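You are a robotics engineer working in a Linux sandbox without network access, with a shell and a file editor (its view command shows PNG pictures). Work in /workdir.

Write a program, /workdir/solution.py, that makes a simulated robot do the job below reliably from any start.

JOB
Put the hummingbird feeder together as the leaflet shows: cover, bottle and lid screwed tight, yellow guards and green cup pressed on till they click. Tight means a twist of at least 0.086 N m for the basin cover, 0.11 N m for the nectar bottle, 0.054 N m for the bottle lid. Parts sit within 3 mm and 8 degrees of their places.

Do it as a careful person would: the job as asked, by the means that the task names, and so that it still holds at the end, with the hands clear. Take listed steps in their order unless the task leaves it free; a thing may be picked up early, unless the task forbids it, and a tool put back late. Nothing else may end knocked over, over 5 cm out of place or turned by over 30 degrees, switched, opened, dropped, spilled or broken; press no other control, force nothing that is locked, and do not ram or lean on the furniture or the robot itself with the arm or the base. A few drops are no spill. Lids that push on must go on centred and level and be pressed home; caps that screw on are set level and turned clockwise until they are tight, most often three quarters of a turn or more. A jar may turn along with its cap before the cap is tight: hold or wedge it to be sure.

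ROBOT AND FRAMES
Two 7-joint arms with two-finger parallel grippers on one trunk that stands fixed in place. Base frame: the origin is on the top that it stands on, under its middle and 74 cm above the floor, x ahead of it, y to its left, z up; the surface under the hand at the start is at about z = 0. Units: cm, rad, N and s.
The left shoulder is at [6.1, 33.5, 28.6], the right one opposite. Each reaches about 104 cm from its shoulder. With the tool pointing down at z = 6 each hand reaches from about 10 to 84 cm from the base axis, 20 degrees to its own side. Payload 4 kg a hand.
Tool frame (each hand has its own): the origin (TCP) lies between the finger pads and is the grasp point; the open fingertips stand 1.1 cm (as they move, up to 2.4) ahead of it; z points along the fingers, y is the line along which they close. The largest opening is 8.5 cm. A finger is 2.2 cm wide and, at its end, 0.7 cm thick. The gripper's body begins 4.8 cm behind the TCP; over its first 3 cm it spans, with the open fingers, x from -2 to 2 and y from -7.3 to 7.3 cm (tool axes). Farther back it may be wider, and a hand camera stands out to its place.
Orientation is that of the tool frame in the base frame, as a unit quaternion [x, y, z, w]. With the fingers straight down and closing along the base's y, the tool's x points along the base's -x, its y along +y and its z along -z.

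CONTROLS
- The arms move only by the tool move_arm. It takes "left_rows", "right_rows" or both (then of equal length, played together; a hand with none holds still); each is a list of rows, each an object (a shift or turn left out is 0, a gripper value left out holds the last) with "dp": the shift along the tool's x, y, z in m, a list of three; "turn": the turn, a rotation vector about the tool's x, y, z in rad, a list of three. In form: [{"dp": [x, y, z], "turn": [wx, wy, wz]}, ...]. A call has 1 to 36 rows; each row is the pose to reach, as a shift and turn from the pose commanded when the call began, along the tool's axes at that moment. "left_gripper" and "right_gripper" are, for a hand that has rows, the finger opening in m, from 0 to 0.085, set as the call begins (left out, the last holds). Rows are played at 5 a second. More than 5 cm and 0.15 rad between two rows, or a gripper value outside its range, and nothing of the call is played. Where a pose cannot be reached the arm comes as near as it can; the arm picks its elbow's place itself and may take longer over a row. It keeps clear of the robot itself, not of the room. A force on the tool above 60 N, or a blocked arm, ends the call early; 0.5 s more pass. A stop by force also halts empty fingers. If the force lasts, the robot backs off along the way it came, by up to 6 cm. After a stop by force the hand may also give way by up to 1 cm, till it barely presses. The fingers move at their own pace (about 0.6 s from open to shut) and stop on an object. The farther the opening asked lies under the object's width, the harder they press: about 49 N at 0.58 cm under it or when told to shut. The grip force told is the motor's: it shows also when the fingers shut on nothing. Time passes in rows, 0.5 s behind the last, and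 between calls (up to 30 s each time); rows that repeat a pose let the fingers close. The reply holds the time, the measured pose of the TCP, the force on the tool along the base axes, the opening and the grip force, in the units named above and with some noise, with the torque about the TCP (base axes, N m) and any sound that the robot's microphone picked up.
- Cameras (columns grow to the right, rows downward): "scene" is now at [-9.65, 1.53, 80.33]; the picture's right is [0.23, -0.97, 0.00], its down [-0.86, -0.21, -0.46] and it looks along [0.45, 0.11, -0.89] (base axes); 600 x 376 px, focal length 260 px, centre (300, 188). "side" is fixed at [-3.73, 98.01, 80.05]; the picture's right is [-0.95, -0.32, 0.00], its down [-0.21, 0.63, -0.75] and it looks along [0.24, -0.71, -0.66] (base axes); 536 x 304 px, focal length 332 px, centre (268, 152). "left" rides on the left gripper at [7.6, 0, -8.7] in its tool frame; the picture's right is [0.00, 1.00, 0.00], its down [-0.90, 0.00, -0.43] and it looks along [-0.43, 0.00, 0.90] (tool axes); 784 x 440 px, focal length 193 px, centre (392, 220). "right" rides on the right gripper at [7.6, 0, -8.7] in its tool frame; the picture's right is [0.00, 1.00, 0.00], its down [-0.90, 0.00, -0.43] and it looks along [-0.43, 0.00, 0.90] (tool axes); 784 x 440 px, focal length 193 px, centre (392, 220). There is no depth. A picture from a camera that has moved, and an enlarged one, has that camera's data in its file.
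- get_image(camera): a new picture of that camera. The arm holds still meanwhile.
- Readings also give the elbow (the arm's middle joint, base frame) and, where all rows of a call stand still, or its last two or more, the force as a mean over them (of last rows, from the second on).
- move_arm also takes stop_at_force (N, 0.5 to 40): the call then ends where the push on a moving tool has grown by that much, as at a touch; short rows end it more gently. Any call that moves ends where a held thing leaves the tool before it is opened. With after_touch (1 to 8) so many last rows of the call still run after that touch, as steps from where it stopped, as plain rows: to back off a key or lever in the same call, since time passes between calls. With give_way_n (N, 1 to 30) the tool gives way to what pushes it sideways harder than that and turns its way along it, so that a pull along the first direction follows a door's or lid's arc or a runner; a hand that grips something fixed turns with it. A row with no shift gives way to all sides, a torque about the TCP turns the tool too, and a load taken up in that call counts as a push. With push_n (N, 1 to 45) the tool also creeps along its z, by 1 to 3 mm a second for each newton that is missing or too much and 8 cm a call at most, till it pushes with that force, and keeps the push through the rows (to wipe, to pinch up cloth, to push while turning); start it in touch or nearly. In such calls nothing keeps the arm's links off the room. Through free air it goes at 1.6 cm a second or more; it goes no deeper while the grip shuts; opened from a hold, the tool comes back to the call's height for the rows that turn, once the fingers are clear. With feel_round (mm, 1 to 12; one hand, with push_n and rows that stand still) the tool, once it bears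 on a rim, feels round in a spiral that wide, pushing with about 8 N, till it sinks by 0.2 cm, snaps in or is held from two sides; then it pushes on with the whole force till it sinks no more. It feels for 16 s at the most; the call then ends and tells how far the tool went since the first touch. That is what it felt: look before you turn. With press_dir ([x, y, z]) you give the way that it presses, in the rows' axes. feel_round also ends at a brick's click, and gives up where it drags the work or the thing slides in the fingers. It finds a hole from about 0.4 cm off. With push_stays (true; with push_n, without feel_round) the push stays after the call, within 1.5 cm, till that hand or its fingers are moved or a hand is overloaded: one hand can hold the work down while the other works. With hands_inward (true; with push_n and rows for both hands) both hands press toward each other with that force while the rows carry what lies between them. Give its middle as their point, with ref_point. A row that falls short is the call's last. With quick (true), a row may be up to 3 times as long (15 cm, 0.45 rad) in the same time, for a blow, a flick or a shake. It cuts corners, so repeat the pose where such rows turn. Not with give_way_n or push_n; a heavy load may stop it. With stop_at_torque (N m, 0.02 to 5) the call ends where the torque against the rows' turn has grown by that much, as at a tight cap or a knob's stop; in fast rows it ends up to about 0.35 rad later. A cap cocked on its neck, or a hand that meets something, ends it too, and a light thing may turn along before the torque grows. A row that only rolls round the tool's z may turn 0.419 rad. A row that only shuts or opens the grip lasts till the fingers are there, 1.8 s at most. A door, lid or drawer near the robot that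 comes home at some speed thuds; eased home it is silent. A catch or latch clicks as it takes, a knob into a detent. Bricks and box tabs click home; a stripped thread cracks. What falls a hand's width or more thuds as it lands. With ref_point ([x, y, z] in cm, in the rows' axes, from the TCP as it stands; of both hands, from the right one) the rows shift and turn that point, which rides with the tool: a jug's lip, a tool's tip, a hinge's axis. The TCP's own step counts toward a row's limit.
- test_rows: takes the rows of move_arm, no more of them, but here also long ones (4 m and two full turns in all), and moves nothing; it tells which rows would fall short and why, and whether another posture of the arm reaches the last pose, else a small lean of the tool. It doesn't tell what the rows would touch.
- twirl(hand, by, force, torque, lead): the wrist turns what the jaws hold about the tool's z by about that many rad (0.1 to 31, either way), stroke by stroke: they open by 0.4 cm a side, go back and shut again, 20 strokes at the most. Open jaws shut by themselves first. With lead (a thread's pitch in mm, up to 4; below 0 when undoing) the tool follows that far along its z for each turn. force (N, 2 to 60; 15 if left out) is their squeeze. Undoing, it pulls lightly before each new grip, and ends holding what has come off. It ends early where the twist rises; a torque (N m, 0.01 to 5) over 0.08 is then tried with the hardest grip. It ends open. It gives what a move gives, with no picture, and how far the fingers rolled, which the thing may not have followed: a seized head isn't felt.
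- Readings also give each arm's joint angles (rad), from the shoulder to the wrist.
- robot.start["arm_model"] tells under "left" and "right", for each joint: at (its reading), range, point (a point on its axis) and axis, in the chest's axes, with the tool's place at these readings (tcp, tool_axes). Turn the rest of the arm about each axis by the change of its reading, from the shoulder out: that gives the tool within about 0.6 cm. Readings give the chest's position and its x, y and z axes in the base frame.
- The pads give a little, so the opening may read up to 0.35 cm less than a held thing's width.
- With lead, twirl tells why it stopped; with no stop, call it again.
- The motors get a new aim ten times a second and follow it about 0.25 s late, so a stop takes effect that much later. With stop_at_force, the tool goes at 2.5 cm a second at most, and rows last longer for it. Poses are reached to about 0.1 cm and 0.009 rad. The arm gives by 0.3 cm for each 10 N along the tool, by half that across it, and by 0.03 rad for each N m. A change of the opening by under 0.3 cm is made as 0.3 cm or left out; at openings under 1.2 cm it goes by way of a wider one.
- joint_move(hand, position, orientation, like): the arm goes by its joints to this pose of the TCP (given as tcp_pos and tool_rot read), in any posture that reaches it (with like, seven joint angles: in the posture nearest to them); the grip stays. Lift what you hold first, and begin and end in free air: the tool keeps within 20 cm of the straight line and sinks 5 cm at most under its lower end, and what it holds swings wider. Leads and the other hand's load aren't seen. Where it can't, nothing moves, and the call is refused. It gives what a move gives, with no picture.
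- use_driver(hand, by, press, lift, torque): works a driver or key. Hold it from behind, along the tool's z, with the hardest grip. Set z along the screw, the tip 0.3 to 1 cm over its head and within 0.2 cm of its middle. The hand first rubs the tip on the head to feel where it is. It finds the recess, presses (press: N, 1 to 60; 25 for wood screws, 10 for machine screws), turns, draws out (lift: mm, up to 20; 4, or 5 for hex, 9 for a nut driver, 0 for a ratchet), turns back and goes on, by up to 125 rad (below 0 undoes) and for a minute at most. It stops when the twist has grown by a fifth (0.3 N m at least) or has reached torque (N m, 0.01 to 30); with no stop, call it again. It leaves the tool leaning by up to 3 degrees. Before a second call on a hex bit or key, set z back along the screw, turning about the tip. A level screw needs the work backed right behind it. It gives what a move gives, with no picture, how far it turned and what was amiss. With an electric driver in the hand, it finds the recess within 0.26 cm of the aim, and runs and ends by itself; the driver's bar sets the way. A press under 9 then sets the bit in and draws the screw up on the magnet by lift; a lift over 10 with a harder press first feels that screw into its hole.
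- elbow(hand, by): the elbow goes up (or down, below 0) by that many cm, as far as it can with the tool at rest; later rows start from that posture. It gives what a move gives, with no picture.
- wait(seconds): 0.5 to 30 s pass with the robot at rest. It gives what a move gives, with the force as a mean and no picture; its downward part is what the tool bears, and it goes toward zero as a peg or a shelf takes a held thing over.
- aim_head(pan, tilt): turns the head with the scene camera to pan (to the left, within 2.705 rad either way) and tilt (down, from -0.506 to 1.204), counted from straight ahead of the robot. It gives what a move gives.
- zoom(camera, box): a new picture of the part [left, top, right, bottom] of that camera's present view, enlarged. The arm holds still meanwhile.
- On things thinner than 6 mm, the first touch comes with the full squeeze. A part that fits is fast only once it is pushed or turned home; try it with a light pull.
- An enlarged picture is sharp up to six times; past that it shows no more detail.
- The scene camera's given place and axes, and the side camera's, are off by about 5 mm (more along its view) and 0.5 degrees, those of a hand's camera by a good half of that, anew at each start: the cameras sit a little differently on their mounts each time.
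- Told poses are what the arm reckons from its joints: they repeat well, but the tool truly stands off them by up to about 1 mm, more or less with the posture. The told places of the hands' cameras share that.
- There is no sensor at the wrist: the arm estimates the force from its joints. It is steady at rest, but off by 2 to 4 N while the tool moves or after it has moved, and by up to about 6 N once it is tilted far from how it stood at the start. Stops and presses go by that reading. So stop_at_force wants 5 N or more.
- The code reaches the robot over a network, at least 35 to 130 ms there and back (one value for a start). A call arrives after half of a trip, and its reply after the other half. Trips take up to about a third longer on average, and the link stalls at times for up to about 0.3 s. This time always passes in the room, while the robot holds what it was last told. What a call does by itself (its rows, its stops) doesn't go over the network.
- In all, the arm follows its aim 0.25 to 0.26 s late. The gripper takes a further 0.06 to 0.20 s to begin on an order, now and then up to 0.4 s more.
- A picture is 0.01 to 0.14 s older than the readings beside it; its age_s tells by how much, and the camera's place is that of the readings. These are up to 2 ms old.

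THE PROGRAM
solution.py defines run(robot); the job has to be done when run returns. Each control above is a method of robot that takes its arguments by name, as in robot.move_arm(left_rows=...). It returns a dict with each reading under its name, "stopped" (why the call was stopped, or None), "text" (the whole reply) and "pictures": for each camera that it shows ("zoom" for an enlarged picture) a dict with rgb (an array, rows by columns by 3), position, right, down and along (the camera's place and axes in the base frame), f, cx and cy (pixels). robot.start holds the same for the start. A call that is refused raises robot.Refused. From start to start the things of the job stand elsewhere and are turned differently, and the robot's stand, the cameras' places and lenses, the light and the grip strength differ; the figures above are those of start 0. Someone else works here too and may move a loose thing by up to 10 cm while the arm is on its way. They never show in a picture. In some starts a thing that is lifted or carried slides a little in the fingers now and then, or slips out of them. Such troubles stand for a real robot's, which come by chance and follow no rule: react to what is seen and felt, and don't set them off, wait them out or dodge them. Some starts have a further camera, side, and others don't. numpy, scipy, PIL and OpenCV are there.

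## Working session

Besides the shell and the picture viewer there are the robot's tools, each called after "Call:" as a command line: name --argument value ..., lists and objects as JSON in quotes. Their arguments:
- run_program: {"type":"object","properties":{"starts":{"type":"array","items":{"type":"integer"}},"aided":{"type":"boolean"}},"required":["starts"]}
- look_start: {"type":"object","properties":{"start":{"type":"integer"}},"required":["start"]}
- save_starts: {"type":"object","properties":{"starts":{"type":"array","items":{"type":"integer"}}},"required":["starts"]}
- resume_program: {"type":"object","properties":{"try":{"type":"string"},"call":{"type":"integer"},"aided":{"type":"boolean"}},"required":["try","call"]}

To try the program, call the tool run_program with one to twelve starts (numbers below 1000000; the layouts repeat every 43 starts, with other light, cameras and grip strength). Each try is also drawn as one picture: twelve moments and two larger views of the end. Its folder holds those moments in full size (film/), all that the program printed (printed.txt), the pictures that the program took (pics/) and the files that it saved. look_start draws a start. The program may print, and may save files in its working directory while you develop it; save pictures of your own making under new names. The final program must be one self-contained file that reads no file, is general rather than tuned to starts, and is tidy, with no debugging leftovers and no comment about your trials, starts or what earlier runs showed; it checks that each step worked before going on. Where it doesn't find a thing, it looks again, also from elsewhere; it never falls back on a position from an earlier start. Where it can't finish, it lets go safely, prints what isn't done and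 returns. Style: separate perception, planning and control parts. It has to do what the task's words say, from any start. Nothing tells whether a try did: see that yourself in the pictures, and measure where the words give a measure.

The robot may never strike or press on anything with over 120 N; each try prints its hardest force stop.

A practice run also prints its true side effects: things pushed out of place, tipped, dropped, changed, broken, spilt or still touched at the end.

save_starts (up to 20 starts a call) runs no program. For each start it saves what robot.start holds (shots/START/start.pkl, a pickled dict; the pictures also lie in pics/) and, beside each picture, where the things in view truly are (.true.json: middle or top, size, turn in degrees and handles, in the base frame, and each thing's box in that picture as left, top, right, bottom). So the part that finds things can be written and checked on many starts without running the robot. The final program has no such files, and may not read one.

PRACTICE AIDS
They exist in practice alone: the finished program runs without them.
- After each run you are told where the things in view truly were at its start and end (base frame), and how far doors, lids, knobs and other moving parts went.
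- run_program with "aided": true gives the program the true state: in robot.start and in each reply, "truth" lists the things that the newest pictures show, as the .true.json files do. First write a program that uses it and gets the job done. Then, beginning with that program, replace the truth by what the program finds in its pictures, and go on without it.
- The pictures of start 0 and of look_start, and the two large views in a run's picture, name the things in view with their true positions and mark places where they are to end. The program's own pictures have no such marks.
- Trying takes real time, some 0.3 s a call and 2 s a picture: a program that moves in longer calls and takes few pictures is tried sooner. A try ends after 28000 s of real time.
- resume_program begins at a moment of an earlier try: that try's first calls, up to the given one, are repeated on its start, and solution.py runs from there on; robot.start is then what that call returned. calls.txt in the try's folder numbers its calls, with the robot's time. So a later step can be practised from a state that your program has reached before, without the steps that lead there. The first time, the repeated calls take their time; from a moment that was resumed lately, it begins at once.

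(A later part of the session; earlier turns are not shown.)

```bash
cd /workdir && wc -l src/*.py && cat src/10_*.py src/20_*.py
```

```text
    94 src/10_geometry.py
   248 src/20_parts.py
   423 src/30_vision.py
   227 src/35_scene.py
    97 src/40_kin.py
   396 src/45_planner.py
   216 src/50_control.py
   219 src/55_handler.py
   241 src/60_job.py
  2161 total
"""Assembles the hummingbird feeder in the order of its leaflet.

Units are cm, rad and N. A pose is a 4 x 4 matrix in the robot's base frame.
A part's own frame has its origin in the middle of its underside and z along its axis.
"""
from copy import copy
from dataclasses import dataclass

import cv2
import numpy as np
from scipy.spatial.transform import Rotation

HANDS = ("left", "right")
UP = np.array([0.0, 0.0, 1.0])


# ======================================================================================
# Geometry
# ======================================================================================

def norm(v):
    return np.linalg.norm(v, axis=-1)


def unit(v):
    v = np.asarray(v, float)
    return v / np.maximum(norm(v)[..., None], 1e-12)


def wrap(angle, period=2 * np.pi):
    return (angle + period / 2) % period - period / 2


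def heading(angle):
    return np.array([np.cos(angle), np.sin(angle), 0.0])


def azimuth(v):
    return np.arctan2(v[..., 1], v[..., 0])


def shift(x=0.0, y=0.0, z=0.0):
    pose = np.eye(4)
    pose[:3, 3] = x, y, z
    return pose


def turn(x=0.0, y=0.0, z=0.0):
    """A pure rotation, given as a rotation vector."""
    pose = np.eye(4)
    pose[:3, :3] = Rotation.from_rotvec([x, y, z]).as_matrix()
    return pose


def inverse(pose):
    return np.linalg.inv(pose)


def apply(pose, points):
    """Points moved by a pose, or by each of a stack of poses."""
    return points @ np.swapaxes(pose[..., :3, :3], -1, -2) + pose[..., None, :3, 3]


def rotation_vector(pose):
    return Rotation.from_matrix(pose[..., :3, :3]).as_rotvec()


def tilt_of(pose):
    return np.arccos(np.clip(pose[2, 2], -1, 1))


def yaw_of(pose):
    return azimuth(pose[:3, 0])


def standing(place, yaw=0.0, z=0.0):
    return shift(place[0], place[1], z) @ turn(z=yaw)


def pointing_down(place, yaw, lean=0.0):
    """Tool pose with the camera's side toward yaw; a lean lays the wrist over toward that side."""
    return shift(*place) @ turn(z=yaw) @ turn(y=lean) @ turn(x=np.pi)


def level_grid(cells, middle):
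    """A square grid of points round a middle, on its level."""
    return np.stack([*np.meshgrid(cells, cells), np.zeros((len(cells),) * 2)], -1) + middle


def segment_distance(points, a, b):
    along = np.clip((points - a) @ (b - a) / max((b - a) @ (b - a), 1e-9), 0, 1)
    return norm(points - a - along[..., None] * (b - a))


# ======================================================================================
# What the parts and the gripper look like
# ======================================================================================

def lathe(*profile, at=(0.0, 0.0, 0.0), sides=64):
    """Corner points of a convex solid of revolution with the given (radius, height) profile."""
    around = np.array([heading(a) for a in np.arange(sides) * 2 * np.pi / sides])
    return np.vstack([radius * around + height * UP for radius, height in profile]) + at


def box(xs, ys, zs):
    return np.array([(x, y, z) for x in xs for y in ys for z in zs], float)


def repeated(piece, times):
    return [apply(turn(z=2 * np.pi * i / times), piece) for i in range(times)]


def hoop(inner, outer, bottom, top, sides=40):
    """A ring as convex segments."""
    return repeated(np.array([r * heading(a) + z * UP for r in (inner, outer) for z in (bottom, top)
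                              for a in (0, 2 * np.pi / sides)]), sides)


@dataclass(eq=False)
class Kind:
    """A kind of part.

    layers: (tone, convex pieces) whose outlines show in that tone of a picture.
    solids: (inner radius, outer radius, bottom, top) of rings that enclose it.
    blob: its most telling spot: (height on the axis, radii that have the first layer's tone,
        radii that lack it).
    grip: (radius, height, width, lowest fingertip height) of the place where it is held upright.
    seat: the height of its underside in the finished feeder.
    period: the turn after which it looks the same, 0 if it is round.
    rests: the (tilt, height of the origin) in which it may lie on the table.
    details: further layers that show only from close by.
    two_sided: whether it is the same upside down.
    """
    name: str
    layers: list
    solids: list
    blob: tuple
    grip: tuple = ()
    seat: float = 0.0
    period: float = 0.0
    rests: tuple = ((0.0, 0.0),)
    count: int = 1
    details: tuple = ()
    two_sided: bool = False

    @property
    def radius(self):
        return max(solid[1] for solid in self.solids)

    @property
    def height(self):
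        return max(solid[3] for solid in self.solids)

    @property
    def pieces(self):
        return [piece for _, pieces in self.layers for piece in pieces]

    @property
    def hulls(self):
        """Convex pieces that enclose it."""
        return [piece for inner, outer, bottom, top in self.solids
                for piece in (hoop(inner, outer, bottom, top) if inner else [lathe((outer, bottom), (outer, top))])]

    @property
    def surface(self):
        """Points all over its outside."""
        return np.vstack([lathe(*[(outer, z) for z in np.linspace(bottom, top, 2 + int((top - bottom) / 3))],
                                sides=6 + int(2 * outer)) for _, outer, bottom, top in self.solids])


PORT_RADIUS, PORT_TIP, NECK_TIP, RIDGE_TOP = 4.4, 2.85, 2.9, 1.3
PORT = lathe((0.32, 1.2), (0.32, 2.68), (0.2, 2.82), at=(PORT_RADIUS, 0, 0), sides=16)

BASIN = Kind(
    "feeder basin",
    [("red", [lathe((4.2, 0), (5.6, 1.5), (5.6, 3.45)), lathe((6.2, 1.5), (6.2, 1.6))]),
     ("gleam", hoop(5.28, 5.6, 3.45, 3.45))],
    [(0, 6.2, 0, 1.6), (5.25, 5.6, 0, 3.45)], (1.7, (0, 5), (7, 8)), grip=(5.44, 2.75, 0.35, 1.9))
RING = Kind(
    "perch ring",
    [("red", hoop(8.1, 8.7, 0, 1) + hoop(5.7, 6.16, 0, 1)),
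     ("red", repeated(box((6.2, 8.1), (-0.33, 0.33), (0.3, 0.7)), 4))],
    [(8.1, 8.7, 0, 1), (5.7, 6.2, 0, 1)], (0.5, (8, 8.8), (9.6, 10.6)), grip=(8.38, 0.6, 0.7, 0.15),
    seat=1.6, period=np.pi / 2, two_sided=True)
COVER = Kind(
    "basin cover",
    [("red", [lathe((6.15, 0), (6.15, 1.05), (6.05, 1.15))]), ("dark", [lathe((0.87, NECK_TIP))]),
     ("shade", repeated(PORT, 4))],
    [(0, 6.15, 0, 1.2), (0, 1.3, 0, NECK_TIP)], (0.7, (1.5, 5.5), (6.8, 7.8)), grip=(0, 2.2, 2.6, 1.45),
    seat=2.58, period=np.pi / 2)
FLOWER = Kind(
    "port flower",
    [("white", [lathe((1.1, 0.75))] + repeated(lathe((0.52, 0.75), at=(0.96, 0, 0), sides=20), 6))],
    [(0, 1.5, 0, 0.8)], (0.7, (0.5, 1.2), (1.9, 2.5)), grip=(0, 0.45, 2.72, 0.1),
    seat=3.8, period=np.pi / 3, count=4, details=(("dark", [lathe((0.375, 0.78), sides=24)]),), two_sided=True)
GUARD = Kind(
    "bee guard",
    [("yellow", [lathe((0.745, 0), (0.745, 1.08), (0.7, 1.17), (0.53, 1.35), (0.15, 1.4), sides=32)])],
    [(0, 0.75, 0, 1.4)], (0.7, (0, 0.55), (1.3, 1.9)), grip=(0, 0.6, 1.48, 0.25), seat=4.6, count=4,
    details=(("dark", [lathe((0.125, 1.4), sides=16)]), ("dark", [lathe((0.38, 0), sides=24)])))
SEAL = Kind(
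    "seal ring",
    [("dark", hoop(1.365, 2, 0, 0.39, sides=32))],
    [(0, 2, 0, 0.4)], (0.2, (1.35, 2), (2.3, 2.7)), grip=(0, 0.2, 3.1, -0.4),
    seat=3.8, rests=((0.0, RIDGE_TOP), (0.0, 0.0)), two_sided=True)
BLOCK = Kind(
    "drying block",
    [("wood", [box((-3, 3), (-2.5, 2.5), (0, 0.5)), box((-0.5, 0.5), (-2.5, 2.5), (0.5, RIDGE_TOP))])],
    [(0, 3.9, 0, 0.5), (0, 1, 0, RIDGE_TOP)], (0.5, (0, 2.8), (4.3, 5.3)), period=np.pi)
BOTTLE = Kind(
    "nectar bottle",
    [("red", [lathe((1.97, 0), (1.97, 1.55))]), ("pale", [lathe((1.9, 1.55), (2.62, 3.4), (2.62, 12.5))])],
    [(0, 2, 0, 1.5), (0, 2.6, 1.5, 12.5)], (0.8, (0, 1.1), (3, 3.8)), grip=(0, 11.5, 5.12, 10.2),
    seat=4.2, rests=((np.pi / 2, 2.6), (0.0, 0.0)), details=(("bore", [lathe((1.3, 1.55))]),))
LID = Kind(
    "bottle lid",
    [("red", [lathe((3, 0), (3, 1.16), (2.8, 1.27)), lathe((0.375, 1.4), (0.375, 2.4), sides=16)])],
    [(0, 3, 0, 1.4), (0, 0.4, 0, 2.4)], (0.7, (0, 2.5), (3.7, 4.5)), grip=(0, 0.8, 5.93, 0.2), seat=15.8)
MOAT = Kind(
    "ant moat",
    [("green", [lathe((1.68, 0), (1.68, 1)), lathe((2.06, 1), (2.06, 1.3), (2.5, 3.6)),
                lathe((0.4, 3.6), (0.4, 4.7), (0.2, 6.5), sides=12)])],
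    [(0, 2.5, 0, 3.6), (0, 1, 0, 6.6)], (2.2, (0, 1.7), (3.6, 4.4)), grip=(0, 3.3, 4.97, 2.1),
    seat=17.2, rests=((np.radians(81), 1.88), (0.0, 0.0)), details=(("dark", [lathe((2.19, 3.6))]),))
HUB = lathe((6.16, 1.5), (6.16, 2.6))
RINGED_BASIN = Kind(
    "basin with ring",
    [("red", hoop(8.1, 8.7, RING.seat, RING.seat + 1) + [HUB, BASIN.pieces[0]]), BASIN.layers[1]],
    BASIN.solids, (2.6, (0, 5.5), (10, 11)))
CLOSED_BASIN = Kind(
    "basin with cover",
    [("red", hoop(8.1, 8.7, RING.seat, RING.seat + 1) + [HUB, COVER.pieces[0] + COVER.seat * UP])],
    BASIN.solids, (3.2, (1.5, 5.5), (10, 11)))
BOTTLE_MOUTH = Kind("bottle's mouth", [("pale", [lathe((2.62, 12.5))])], BOTTLE.solids, ())
KINDS = (COVER, RING, BASIN, LID, BOTTLE, MOAT, BLOCK, SEAL, FLOWER, GUARD)

# The leaflet's frame lies in the middle of its foot line, with x toward its prop.
LEAFLET_HALF_WIDTH, LEAFLET_DEPTH = 21.0, 19.3
LEAFLET_RISE = np.array([13.4, 0.0, 26.5])
LEAFLET_FOOT = box((0, LEAFLET_DEPTH), (-LEAFLET_HALF_WIDTH, LEAFLET_HALF_WIDTH), (0,))
LEAFLET_FACE = np.vstack([LEAFLET_FOOT[:2], LEAFLET_FOOT[:2] + LEAFLET_RISE])
# The table's frame lies in its middle, with x toward the long edge behind the leaflet.
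TABLE_HALVES = np.array([41.0, 68.0])


@dataclass(eq=False)
class Thing:
    kind: Kind
    pose: np.ndarray
    score: float = 1.0

    @property
    def place(self):
        return self.pose[:3, 3]

    @property
    def middle(self):
        return self.place + self.pose[:3, 2] * self.kind.height / 2

    @property
    def upright(self):
        return tilt_of(self.pose) < 0.3

    @property
    def top(self):
        return apply(self.pose, self.kind.surface)[:, 2].max()

    def move_to(self, pose):
        """Takes on a new pose, in that one of its equal-looking turns which is nearest to the old."""
        if self.upright and tilt_of(pose) < 0.3:
            change = wrap(yaw_of(pose) - yaw_of(self.pose))
            kept = wrap(change, self.kind.period) if self.kind.period else 0.0
            pose = pose @ turn(z=kept - change)
        self.pose = pose

    def distance(self, points):
        local = apply(inverse(self.pose), points)
        radius, height = norm(local[..., :2]), local[..., 2]
        gaps = []
        for inner, outer, bottom, top in self.kind.solids:
            across = np.maximum(radius - outer, inner - radius if inner else -np.inf)
            along = np.maximum(bottom - height, height - top)
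            gaps.append(np.hypot(np.maximum(across, 0), np.maximum(along, 0))
                        + np.minimum(np.maximum(across, along), 0))
        return np.min(gaps, axis=0)

    def floor_distance(self, places):
        """The distance from its footprint, seen from above."""
        inset = self.pose[:3, 2] * min(self.kind.radius, self.kind.height / 2) * 0.6
        ends = self.place + inset, self.place + self.pose[:3, 2] * self.kind.height - inset
        return segment_distance(places[..., :2], ends[0][:2], ends[1][:2]) - self.kind.radius


PAD_HALF_WIDTH = 1.1
FULL_OPENING = 8.5


def tip_reach(opening):
    """How far the fingertips stand ahead of the TCP; the fingers swing on 5.715 cm links."""
    return 2.44 - 5.715 + np.sqrt(5.715 ** 2 - (opening / 2 - 0.55) ** 2)


def pad_linings(opening):
    """The dark rubber on the two pads, in the tool frame."""
    tip = tip_reach(opening)
    edge = [(PAD_HALF_WIDTH - 0.5 + 0.5 * np.cos(a), tip - 0.5 + 0.5 * np.sin(a)) for a in np.linspace(0, np.pi / 2, 5)]
    return repeated(np.array([(side * x, opening / 2 + y, z) for x, z in edge + [(PAD_HALF_WIDTH, tip - 3.75)]
                              for side in (-1, 1) for y in (0.03, 0.17)]), 2)


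def gripper_pieces(opening):
    """All of the gripper that its own camera sees, in the tool frame."""
    tip, half, across = tip_reach(opening), opening / 2, (-PAD_HALF_WIDTH, PAD_HALF_WIDTH)
    pad = box(across, (half, half + 0.76), (tip - 3.75, tip))
    back = box(across, (half + 0.7, half + 1.35), (tip - 3.9, tip - 0.6))
    links = np.vstack([box((-1.5, 1.5), (half, half + 3.4), (tip - 3.8, tip - 5)), box((-2, 2), (0.6, 7.2), (-9.3,))])
    return repeated(pad, 2) + repeated(back, 2) + repeated(links, 2) + [box((-2, 2), (-3.2, 3.2), (-9.3, -4.9))]


def capsule_piece(a, b, radius):
    ball = lathe(*[(radius * np.cos(up), radius * np.sin(up)) for up in np.radians([-80, -40, 0, 40, 80])], sides=10)
    return np.vstack([ball + a, ball + b])


def finger_spheres(opening):
    """Rows of (x, y, z, radius) in the tool frame that cover the two fingers."""
    tip, half = tip_reach(opening), opening / 2
    one = [(x, half + 0.36, tip - 0.36, 0.36) for x in (-0.74, 0, 0.74)]
    one += [(x, half + 0.68, tip - back, 0.68) for x in (-0.45, 0.45) for back in (1.2, 2.3, 3.4)]
    return np.vstack([one, np.multiply(one, (1, -1, 1, 1))])


def hand_spheres(opening):
    """Rows of (x, y, z, radius) in the tool frame that cover the gripper's body, camera and wrist."""
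    tip, half = tip_reach(opening), opening / 2
    one = [(0, half + 1.9, tip - 5.4, 1.5), (0, 4.2 + half / 2.6, tip - 7.6, 1.7), (0, 5.4, tip - 9.8, 1.8),
           (0, 1.8, -7.4, 2.6), (6, 3, -15.3, 2.6)]
    middle = [(0, 0, -11.8, 4.1), (8, 0, -10.1, 2.2), (5, 0, -12, 1.5), (-4.4, 0, -10.3, 2.3),
              (0, 0, -17, 4.8), (0, 0, -23, 4.8)]
    return np.vstack([one, np.multiply(one, (1, -1, 1, 1)), middle])
```

```bash
cd /workdir && cat src/30_*.py
```

```text
# ======================================================================================
# Perception: finding parts and fitting their outlines in single pictures
# ======================================================================================

def excess(a, b):
    return (a - b) / (a + b + 16)


# For each tone: how it follows from red, green and blue, and the step that counts as an edge.
TONES = {
    "red": (lambda r, g, b: excess(r, g), 0.14),
    "yellow": (lambda r, g, b: excess(np.minimum(r, g), b), 0.14),
    "green": (lambda r, g, b: excess(2 * g, b + np.maximum(0.75 * r, b)), 0.07),
    "wood": (lambda r, g, b: excess(r, b), 0.08),
    "white": (lambda r, g, b: np.log(np.minimum(g, b) + 30), 0.12),
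    "dark": (lambda r, g, b: -np.log(r + 30), 0.2),
    "pale": (lambda r, g, b: np.log(b + 30), 0.03),
    "bore": (lambda r, g, b: excess(g + b, 2 * r), 0.012),
    "gleam": (lambda r, g, b: np.log(r + 30), 0.06),
    "shade": (lambda r, g, b: np.log(r + 30), 0.04),
}
# Outlines that only the light draws: their lack proves nothing. A shade may fall either way.
LIGHT_TONES = ("gleam", "shade")


class View:
    """A picture with its camera, and with the regions in which something is known to be in the way."""

    def __init__(self, picture):
        self.rgb = cv2.GaussianBlur(np.float32(picture["rgb"]), (0, 0), 0.6)
        self.place = np.array(picture["position"], float)
        self.axes = np.column_stack([picture["right"], picture["down"], picture["along"]])
        self.focal = picture["f"]
        self.centre = np.array([picture["cx"], picture["cy"]]) - 0.5
        self.clear = np.ones(self.rgb.shape[:2], np.uint8)
        self.tones = {}

    def moved(self, pose):
        self.place, self.axes = pose[:3, :3] @ self.place + pose[:3, 3], pose[:3, :3] @ self.axes
        return self

    def without(self, things, margin=0.0):
        """The same view with some more things in the way."""
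        other = copy(self)
        other.clear, other.tones = self.clear.copy(), dict(self.tones)
        for thing in things:
            other.hide(thing.kind.hulls, thing.pose, margin)
        return other

    def depth(self, points):
        return (points - self.place) @ self.axes[:, 2]

    def project(self, points):
        local = (points - self.place) @ self.axes
        return self.centre + self.focal * local[..., :2] / np.maximum(local[..., 2:], 1e-3)

    def pixel_size(self, point):
        return max(self.depth(point), 1.0) / self.focal

    def sample(self, tone, pixels):
        if tone not in self.tones:
            self.tones[tone] = TONES[tone][0](*cv2.split(self.rgb))
        return self.read(self.tones[tone], pixels, cv2.INTER_LINEAR, cv2.BORDER_REPLICATE)

    def shows(self, pixels):
        return self.read(self.clear, pixels, cv2.INTER_NEAREST, cv2.BORDER_CONSTANT) > 0

    @staticmethod
    def read(image, pixels, interpolation, border):
        grid = np.float32(np.clip(pixels, -100, 1e4)).reshape(len(pixels), -1, 2)
        if not grid.size:
            return np.zeros(pixels.shape[:-1])
        return cv2.remap(image, grid, None, interpolation, borderMode=border).reshape(pixels.shape[:-1])

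    def paint(self, mask, pieces, pose):
        """Fills the silhouettes of convex pieces into a mask and returns their corners in turn."""
        rims = []
        for piece in pieces:
            points = apply(pose, piece)
            points = points[self.depth(points) > 0.5]
            if len(points) > 2:
                pixels = np.float32(self.project(points))
                order = cv2.convexHull(pixels, returnPoints=False)[:, 0]
                corners = pixels[order]
                if np.abs(corners).max() > 2 * max(mask.shape):
                    frame = np.float32([(-1, -1), (1, -1), (1, 1), (-1, 1)]) * max(mask.shape)
                    corners = cv2.intersectConvexConvex(corners, frame)[1]
                if corners is not None:
                    cv2.fillConvexPoly(mask, np.int32(np.round(corners * 8)), 1, shift=3)
                rims.append(points[order])
        return rims

    def hide(self, pieces, pose=np.eye(4), margin=0.0):
        """Marks the pieces as being in the way, with a margin in rad around them."""
        mask = np.zeros_like(self.clear)
        self.paint(mask, pieces, pose)
        self.clear[cv2.dilate(mask, np.ones((1 + 2 * int(margin * self.focal),) * 2)) > 0] = 0

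    def outline(self, pieces, pose, alike=()):
        """Points in plain view on the joint silhouette of the pieces, their outward normals in the picture,
        and the number of points on all of it. It has no edge where it meets pieces that look alike."""
        mask = np.zeros_like(self.clear)
        self.paint(mask, alike, pose)
        rims = self.paint(mask, pieces, pose)
        if not rims:
            return np.zeros((0, 3)), np.zeros((0, 2)), 100
        starts, ends = np.vstack(rims), np.vstack([np.roll(rim, -1, 0) for rim in rims])
        sides = self.project(ends) - self.project(starts)
        run = np.append(0, np.cumsum(norm(sides)))
        count = int(np.clip(run[-1], 12, 110 + 8 * len(pieces)))
        side, part = np.divmod(np.interp((np.arange(count) + 0.5) / count * run[-1], run, np.arange(len(run))), 1)
        side = np.minimum(side.astype(int), len(sides) - 1)
        points = starts[side] + part[:, None] * (ends - starts)[side]
        normals = unit(sides[side, ::-1] * [1, -1])
        pixels = self.project(points)
        outer = self.read(mask, pixels + 1.6 * normals, cv2.INTER_NEAREST, cv2.BORDER_CONSTANT) == 0
        seen = outer & self.shows(pixels + 3 * normals) & self.shows(pixels - 3 * normals)
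        return points[seen], normals[seen], max(outer.sum(), 1)

    def share_seen(self, thing):
        points, _, size = self.outline(thing.kind.pieces, thing.pose)
        return len(points) / size

    def steps(self, tone, pixels, normals, gap):
        """How sharply the tone falls along the normals, in units of the step that counts as an edge."""
        fall = self.sample(tone, pixels - gap * normals) - self.sample(tone, pixels + gap * normals)
        return (np.abs(fall) if tone == "shade" else fall) / TONES[tone][1]

    def edges(self, tone, points, normals, reach):
        """The offset in pixels to the best edge within reach of each point, and its strength."""
        offsets = np.linspace(-reach, reach, 25)
        spacing = offsets[1] - offsets[0]
        pixels = self.project(points)[:, None] + offsets[:, None] * normals[:, None]
        steps = self.steps(tone, pixels, normals[:, None], max(1.4, spacing)) * self.shows(pixels)
        best = np.argmax(steps * (1 - 0.6 * (offsets / reach) ** 2), axis=1)
        strength = steps[np.arange(len(best)), best]
        near = np.abs(offsets - offsets[best, None]) <= max(2.5, 1.5 * spacing)
        weights = np.maximum(steps - 0.5 * strength[:, None], 1e-6) * near
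        return weights @ offsets / weights.sum(axis=1), strength


@dataclass
class Fit:
    """A fitted pose; for each layer, its tone, the number of points on its outline, the share
    of them in view, the share of those on an edge and how exactly they lie on it."""
    pose: np.ndarray
    tones: list
    sizes: np.ndarray
    seen: np.ndarray
    support: np.ndarray
    exactness: np.ndarray

    @property
    def likeness(self):
        """A stricter score, for telling apart the ways in which a part may lie."""
        weights = np.sqrt(self.sizes) * self.seen * [tone not in LIGHT_TONES for tone in self.tones]
        return float(weights @ self.exactness / max(weights.sum(), 8))

    def score(self, enough):
        """How well the picture bears the fit out, if that share of the first outline is enough to see."""
        shown = np.minimum(1, self.seen / enough)
        weights = np.minimum(self.sizes, 100) * shown + 1e-6
        telling = [tone not in LIGHT_TONES for tone in self.tones]
        return float(shown[0] * max(np.average(self.support, weights=weights * chosen) for chosen in (telling, 1)))


def screens(view, layers, pose, pieces, tone):
    """The other pieces in front of which a layer shows no edge: those of its tone, glass that hides it,
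    and all of them if it is a dark mark on an end that is turned away."""
    eye, level = apply(inverse(pose), view.place)[0], pieces[0][0, 2]
    away = tone == "dark" and unit(eye - level * UP)[2] * (1 if level else -1) < 0.25
    return [piece for other, others in layers if others is not pieces for piece in others
            if away or other == tone != "dark" or (other, tone) == ("pale", "red") and eye[2] > piece[:, 2].min()]


def fit_outline(views, layers, pose, frame, spread, reach):
    """Moves a model until its outlines lie on the edges in one or more pictures.

    spread: how far it is expected to be off, along and about the frame's axes; 0 holds it fast.
    reach: how far from the outline an edge is sought at first.
    """
    free = np.flatnonzero(spread)
    prior = np.diag(1 / np.asarray(spread, float)[free] ** 2)
    outlines = [(view, view.pixel_size(frame[:3, 3]), *layer) for view in views for layer in layers]
    fine = max(0.13, *[2.5 * pixel for _, pixel, _, _ in outlines])
    nudges = [frame @ shift(*d[:3]) @ turn(*d[3:]) @ inverse(frame) for d in 1e-3 * np.eye(6)[free]]
    change, result = np.zeros(6), pose
    for span in [*np.geomspace(max(reach, fine), fine, 4), fine]:
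        slopes, misses, weights = [], [], []
        sizes, seen, support, exactness = np.zeros((4, len(outlines)))
        for i, (view, pixel, tone, pieces) in enumerate(outlines):
            points, normals, sizes[i] = view.outline(pieces, result, screens(view, layers, result, pieces, tone))
            if not len(points):
                continue
            offsets, strength = view.edges(tone, points, normals, span / pixel)
            off = np.where(strength > 1, np.abs(offsets) * pixel / fine, np.inf)
            seen[i], support[i], exactness[i] = len(points) / sizes[i], np.mean(off < 0.65), np.mean(np.exp(-8 * off ** 2))
            moves = [view.project(apply(nudge, points)) - view.project(points) for nudge in nudges]
            slopes.append(1e3 * pixel * np.einsum("kni,ni->nk", moves, normals))
            misses.append(offsets * pixel)
            weights.append(np.clip(strength - 0.5, 0, 1.5) * 12 / max(sizes[i], 40))
        if not slopes:
            break
        slopes, misses, weights = np.vstack(slopes), np.hstack(misses), np.hstack(weights)
        step = np.zeros(len(free))
        for scale in span * np.array([1.0, 0.5, 0.3, 0.25]):
            trust = weights / (1 + ((misses - slopes @ step) / scale) ** 2) ** 2 / (0.3 * span) ** 2
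            step = np.linalg.solve(slopes.T * trust @ slopes + prior, slopes.T * trust @ misses - prior @ change[free])
        change[free] += step
        result = frame @ shift(*change[:3]) @ turn(*change[3:]) @ inverse(frame) @ pose
    return Fit(result, [tone for _, _, tone, _ in outlines], sizes, seen, support, exactness)


def outline_match(view, layers, pose, gap):
    """A quick, tolerant measure of how well the outlines lie on edges."""
    total = 0.0
    for tone, pieces in layers:
        points, normals, _ = view.outline(pieces, pose)
        if len(points):
            steps = view.steps(tone, view.project(points), normals, max(1.5, gap / view.pixel_size(points[0])))
            total += np.tanh(steps / 3).sum() / max(len(points), 10)
    return total


def blob_response(view, kind, height, middle, radius):
    """A grid on the level at that height, and how strongly each of its points shows the kind's blob."""
    _, inner, outer = kind.blob
    tone = kind.layers[0][0]
    cell = float(np.clip(outer[0] / 10, 0.2, 0.4))
    level = level_grid(np.arange(-radius - outer[1], radius + outer[1], cell), np.append(middle[:2], height))
    pixels = view.project(level)
    shown = np.float32(view.shows(pixels) & (view.depth(level) > 1))
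    values = np.float32(view.sample(tone, pixels)) * shown
    span = np.arange(-np.ceil(outer[1] / cell), np.ceil(outer[1] / cell) + 1) * cell
    distance = np.hypot(*np.meshgrid(span, span))
    means, valid = [], norm(level[..., :2] - middle[:2]) <= radius
    for low, high in (inner, outer):
        kernel = np.float32((distance >= low) & (distance <= high))
        share = cv2.filter2D(shown, -1, kernel / kernel.sum())
        means.append(cv2.filter2D(values, -1, kernel / kernel.sum()) / np.maximum(share, 0.05))
        valid &= share > 0.2
    return level, np.float32((means[0] - means[1]) * valid / TONES[tone][1])


def peaks(grid, response):
    """The points of a grid at which a response is strong and stronger than round about, best first."""
    chosen = (response > 0.7) & (response >= cv2.dilate(response, np.ones((9, 9))))
    return grid[chosen][np.argsort(-response[chosen])]


def spot_raised_blobs(views, kind, middle, radius, heights):
    """Likely places of a kind's blob at any of the heights, on which all views agree; best first."""
    grids, responses = [], []
    for height in heights:
        levels, each = zip(*[blob_response(view, kind, height, middle, radius) for view in views])
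        grids.append(levels[0])
        responses.append(0.8 * np.min(each, axis=0) + 0.2 * np.max(each, axis=0))
    best = np.argmax(responses, axis=0)
    return peaks(np.take_along_axis(np.array(grids), best[None, ..., None], 0)[0], np.max(responses, axis=0))


def best_of(things):
    return max(things, key=lambda thing: thing.score)


def fit_resting(view, kind, pose, reach, rise=0.0):
    """Fits a part that rests on a level surface; its score tells how well the picture bears it out."""
    turns = 0.3 if kind.period or tilt_of(pose) > 0.3 else 0.0
    frame = shift(*Thing(kind, pose).middle)
    fit = fit_outline([view], kind.layers, pose, frame, (5, 5, rise, 0, 0, turns), reach)
    return Thing(kind, fit.pose, fit.score(0.5))


def fit_held(view, kind, tool, grasp, opening, slide=0.06):
    """Fits a part between the fingers; grasp is the tool's pose in the part's frame, as far as known,
    and slide is how far the part may be off along the fingers."""
    layers, pose = kind.layers + list(kind.details), tool @ inverse(grasp)
    if kind is SEAL:
        squeeze = inverse(pose) @ tool @ np.diag([1, opening / (2 * kind.radius), 1, 1]) @ inverse(tool) @ pose
        layers = [(tone, [apply(squeeze, piece) for piece in pieces]) for tone, pieces in layers]
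    size = max(kind.radius, kind.height / 2)
    spread = (0.3, 0.04, slide, 0.003 * size, 0.008 * size, 0.02 * bool(kind.period))
    fit = fit_outline([view], layers, pose, tool @ shift(z=tip_reach(opening) - 0.6), spread, 0.5 + slide / 2)
    return Thing(kind, fit.pose, fit.score(0.25))


def fit_pads(view, tool, opening):
    """How far the fingers show off the tool's pose, in the tool frame; None if they don't show clearly."""
    pose = tool
    for reach in (0.8, 0.3):
        fit = fit_outline([view], [("dark", pad_linings(opening))], pose, tool, (0.5, 0.5, 0.5, 0, 0, 0), reach)
        pose = fit.pose
    return (inverse(tool) @ pose)[:3, 3] if fit.support[0] > 0.8 else None


def fit_any_turn(view, kind, spot, tilt, height, yaw=0.0):
    """Fits a resting part that has its blob near the spot and may be turned any way from the yaw."""
    lying = tilt > 0.3
    if kind.period and not lying:
        pose = standing(spot, yaw, height)
        spot = fit_outline([view], kind.layers[:1], pose, pose, (5, 5, 0, 0, 0, 0), 0.8).pose[:3, 3]
    turns = np.arange(0, 2 * np.pi, 0.2) if lying else np.arange(0, kind.period + 0.01, 0.07) - kind.period / 2
    poses = [standing(spot, yaw + by, height) @ shift(x=-kind.blob[0] * np.sin(tilt)) @ turn(y=tilt) for by in turns]
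    layers = kind.layers if lying else kind.layers[1:] or kind.layers
    matches = [outline_match(view, layers, pose, 0.5 if lying else 0.15) for pose in poses]
    poses = [poses[i] for i in np.argsort(matches)[-3 if lying else -1:]]
    if kind is BLOCK:
        return best_of(fit_resting(view, kind, poses[0] @ turn(z=by), 0.8) for by in (0, np.pi / 2))
    return best_of(fit_resting(view, kind, pose, 0.8 if lying or not kind.period else 0.35) for pose in poses)


def detect(view, kind, middle, radius, allowed, yaw=0.0):
    """Parts of a kind that may rest within a circle, at spots that are allowed, best first."""
    found = []
    for tilt, height in kind.rests:
        for rise in (0.0, 1.5) if kind is BOTTLE and tilt else (0.0,):
            spots = peaks(*blob_response(view, kind, height + kind.blob[0] * np.cos(tilt) + rise, middle, radius))
            for spot in spots[allowed(spots)][:2 * kind.count + 2]:
                found.append(fit_any_turn(view, kind, spot, tilt, height, yaw))
    return sorted(found, key=lambda thing: -thing.score)


def attitudes(kind):
    """Rotations that point a kind's axis all ways in which it may come to lie, the closer the larger it is."""
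    step = float(np.clip(1 / max(kind.radius, kind.height / 2), 0.14, 0.52))
    most = 0.6 if kind.radius > 6 else np.pi / 2 if kind.two_sided else np.pi
    return [turn(z=yaw) @ turn(y=tilt) for tilt in np.linspace(0, most, 1 + round(most / step))
            for yaw in np.linspace(0, 2 * np.pi, max(1, round(2 * np.pi * np.sin(tilt) / step)), endpoint=False)]


def fit_astray(views, kind, spot):
    """Fits a part that has its blob near the spot and may lie any way, in views from different sides."""
    layers = kind.layers + list(kind.details)

    def best_matches(poses, gap, count):
        return sorted(poses, key=lambda pose: -sum(outline_match(view, kind.layers, pose, gap) for view in views))[:count]

    def fit(pose, reach):
        spread = (1, 1, 1, 0.5, 0.5, 0.3 * bool(kind.period))
        return fit_outline(views, layers, pose, pose @ shift(z=kind.blob[0]), spread, reach)

    size = min(kind.radius / 2, 1.2)
    poses = [shift(*spot) @ attitude @ shift(z=-kind.blob[0]) for attitude in attitudes(kind)]
    fits = sorted((fit(pose, size) for pose in best_matches(poses, size / 2, 46 if kind.radius < 1 else 12)),
                  key=lambda found: -found.likeness)[:3]
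    turns = [turn(z=by) for by in np.arange(0, kind.period + 0.01, 0.07)]
    found = max((fit(best_matches([first.pose @ by for by in turns], 0.15, 1)[0], 0.3) for first in fits),
                key=lambda found: found.likeness)
    return Thing(kind, found.pose, found.likeness)


def weigh(views, guess):
    """The guess as refitted in the view that bears it out best, scored by how much all views speak for it."""
    fits = [best_of(fit_resting(view, guess.kind, guess.pose, reach) for reach in (0.8, 2.0))
            for view in views if view.share_seen(guess) > 0.5]
    best = best_of(fits) if fits else guess
    return Thing(guess.kind, best.pose, sum(max(thing.score - 0.55, -0.25) for thing in fits))


def leaflet_match(view, places, yaw):
    """How much the view shows a light rectangle with red print on it, if the leaflet stands at those places."""
    steps, margin = np.linspace(0.06, 0.94, 7), 0.035
    corner, sides = LEAFLET_FACE[0], [LEAFLET_FACE[1] - LEAFLET_FACE[0], LEAFLET_RISE]

    def pixels(spots, at):
        return view.project(at[:, None] + apply(turn(z=yaw), corner + np.array(spots) @ sides))

    inside, outside = (pixels([spot for t in steps for spot in ((t, d), (t, 1 - d), (d, t), (1 - d, t))], places)
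                       for d in (margin, -margin))
    fall = np.tanh(4 * (view.sample("white", inside) - view.sample("white", outside)))
    match = (fall * view.shows(inside) * view.shows(outside)).mean(axis=1)
    likely = np.flatnonzero(match > 0.1)
    if len(likely):
        red = view.sample("red", pixels([(u, v) for u in steps for v in steps], places[likely]))
        printed = np.mean(red > np.median(red, axis=1, keepdims=True) + 0.1, axis=1)
        match[likely] *= np.clip(printed / 0.06, 0.3, 1)
    normal = np.cross(*sides) @ turn(z=yaw)[:3, :3].T
    return match * ((places - view.place) @ normal > 0)


def find_leaflet(views, reach):
    """The pose of the leaflet that all views together bear out best, or None."""
    places = level_grid(np.arange(-reach, reach, 1.5), 0).reshape(-1, 3)
    places = places[(norm(places) < reach) & (places[:, 0] > -reach / 4)]
    yaws = np.arange(0, 2 * np.pi, np.pi / 36)
    matches = np.array([sum(leaflet_match(view, places, yaw) for view in views) for yaw in yaws])
    if matches.max() < 0.6:
        return None
    row, column = np.unravel_index(np.argmax(matches), matches.shape)
    pose = standing(places[column], yaws[row])
    fits = [fit_outline([view], [("white", [LEAFLET_FACE])], pose, pose, (1, 1, 0, 0, 0, 0.05), 1.5) for view in views]
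    return max(fits, key=lambda fit: fit.score(1)).pose


def edge_field(view, level):
    """The colour edges on a grid of points, as complex numbers whose angle is twice that of their normal."""
    pixels = view.project(level)
    tones = [cv2.GaussianBlur(gain * view.sample(tone, pixels), (0, 0), 1) for tone, gain in (("white", 1), ("wood", 5))]
    field = sum((along_x + 1j * along_y) ** 2 for along_y, along_x in map(np.gradient, tones))
    shown = cv2.erode(np.uint8(view.shows(pixels) & (view.depth(level) > 1)), np.ones((5, 5)))
    return field / (np.abs(field) + 0.02 ** 2) * shown


def find_table(views, leaflet):
    """The pose of the table under the robot and the leaflet, with edges along its rim and none inside; or None."""
    half = int(norm(TABLE_HALVES)) + 2
    level = level_grid(np.arange(-2.0 * half, 2 * half + 1), 0)
    field = sum(edge_field(view, level) for view in views)
    offsets = level[half:-half, half:-half]
    carried = np.vstack([np.zeros(3), apply(leaflet, LEAFLET_FOOT[:2])])
    best, pose = 0.4 * 4 * TABLE_HALVES.sum(), None
    for yaw in yaw_of(leaflet) + np.radians(np.arange(-45, 45, 0.5)):
        axes = turn(z=yaw)[:3, :2]
        beyond = np.abs(offsets @ axes) - TABLE_HALVES
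        rim = beyond.max(axis=-1)
        kernel = (np.maximum(1 - np.abs(rim), 0) - (np.abs(rim + 5) < 2) / 8) * np.sign(beyond @ (1, -1))
        match = cv2.filter2D(np.real(field * np.exp(-2j * yaw)), -1, kernel)[half:-half, half:-half]
        match *= np.all(np.abs((carried - offsets[..., None, :]) @ axes) < TABLE_HALVES, axis=(-1, -2))
        if match.max() > best:
            best, pose = match.max(), standing(offsets.reshape(-1, 3)[match.argmax()], yaw)
    return pose
```

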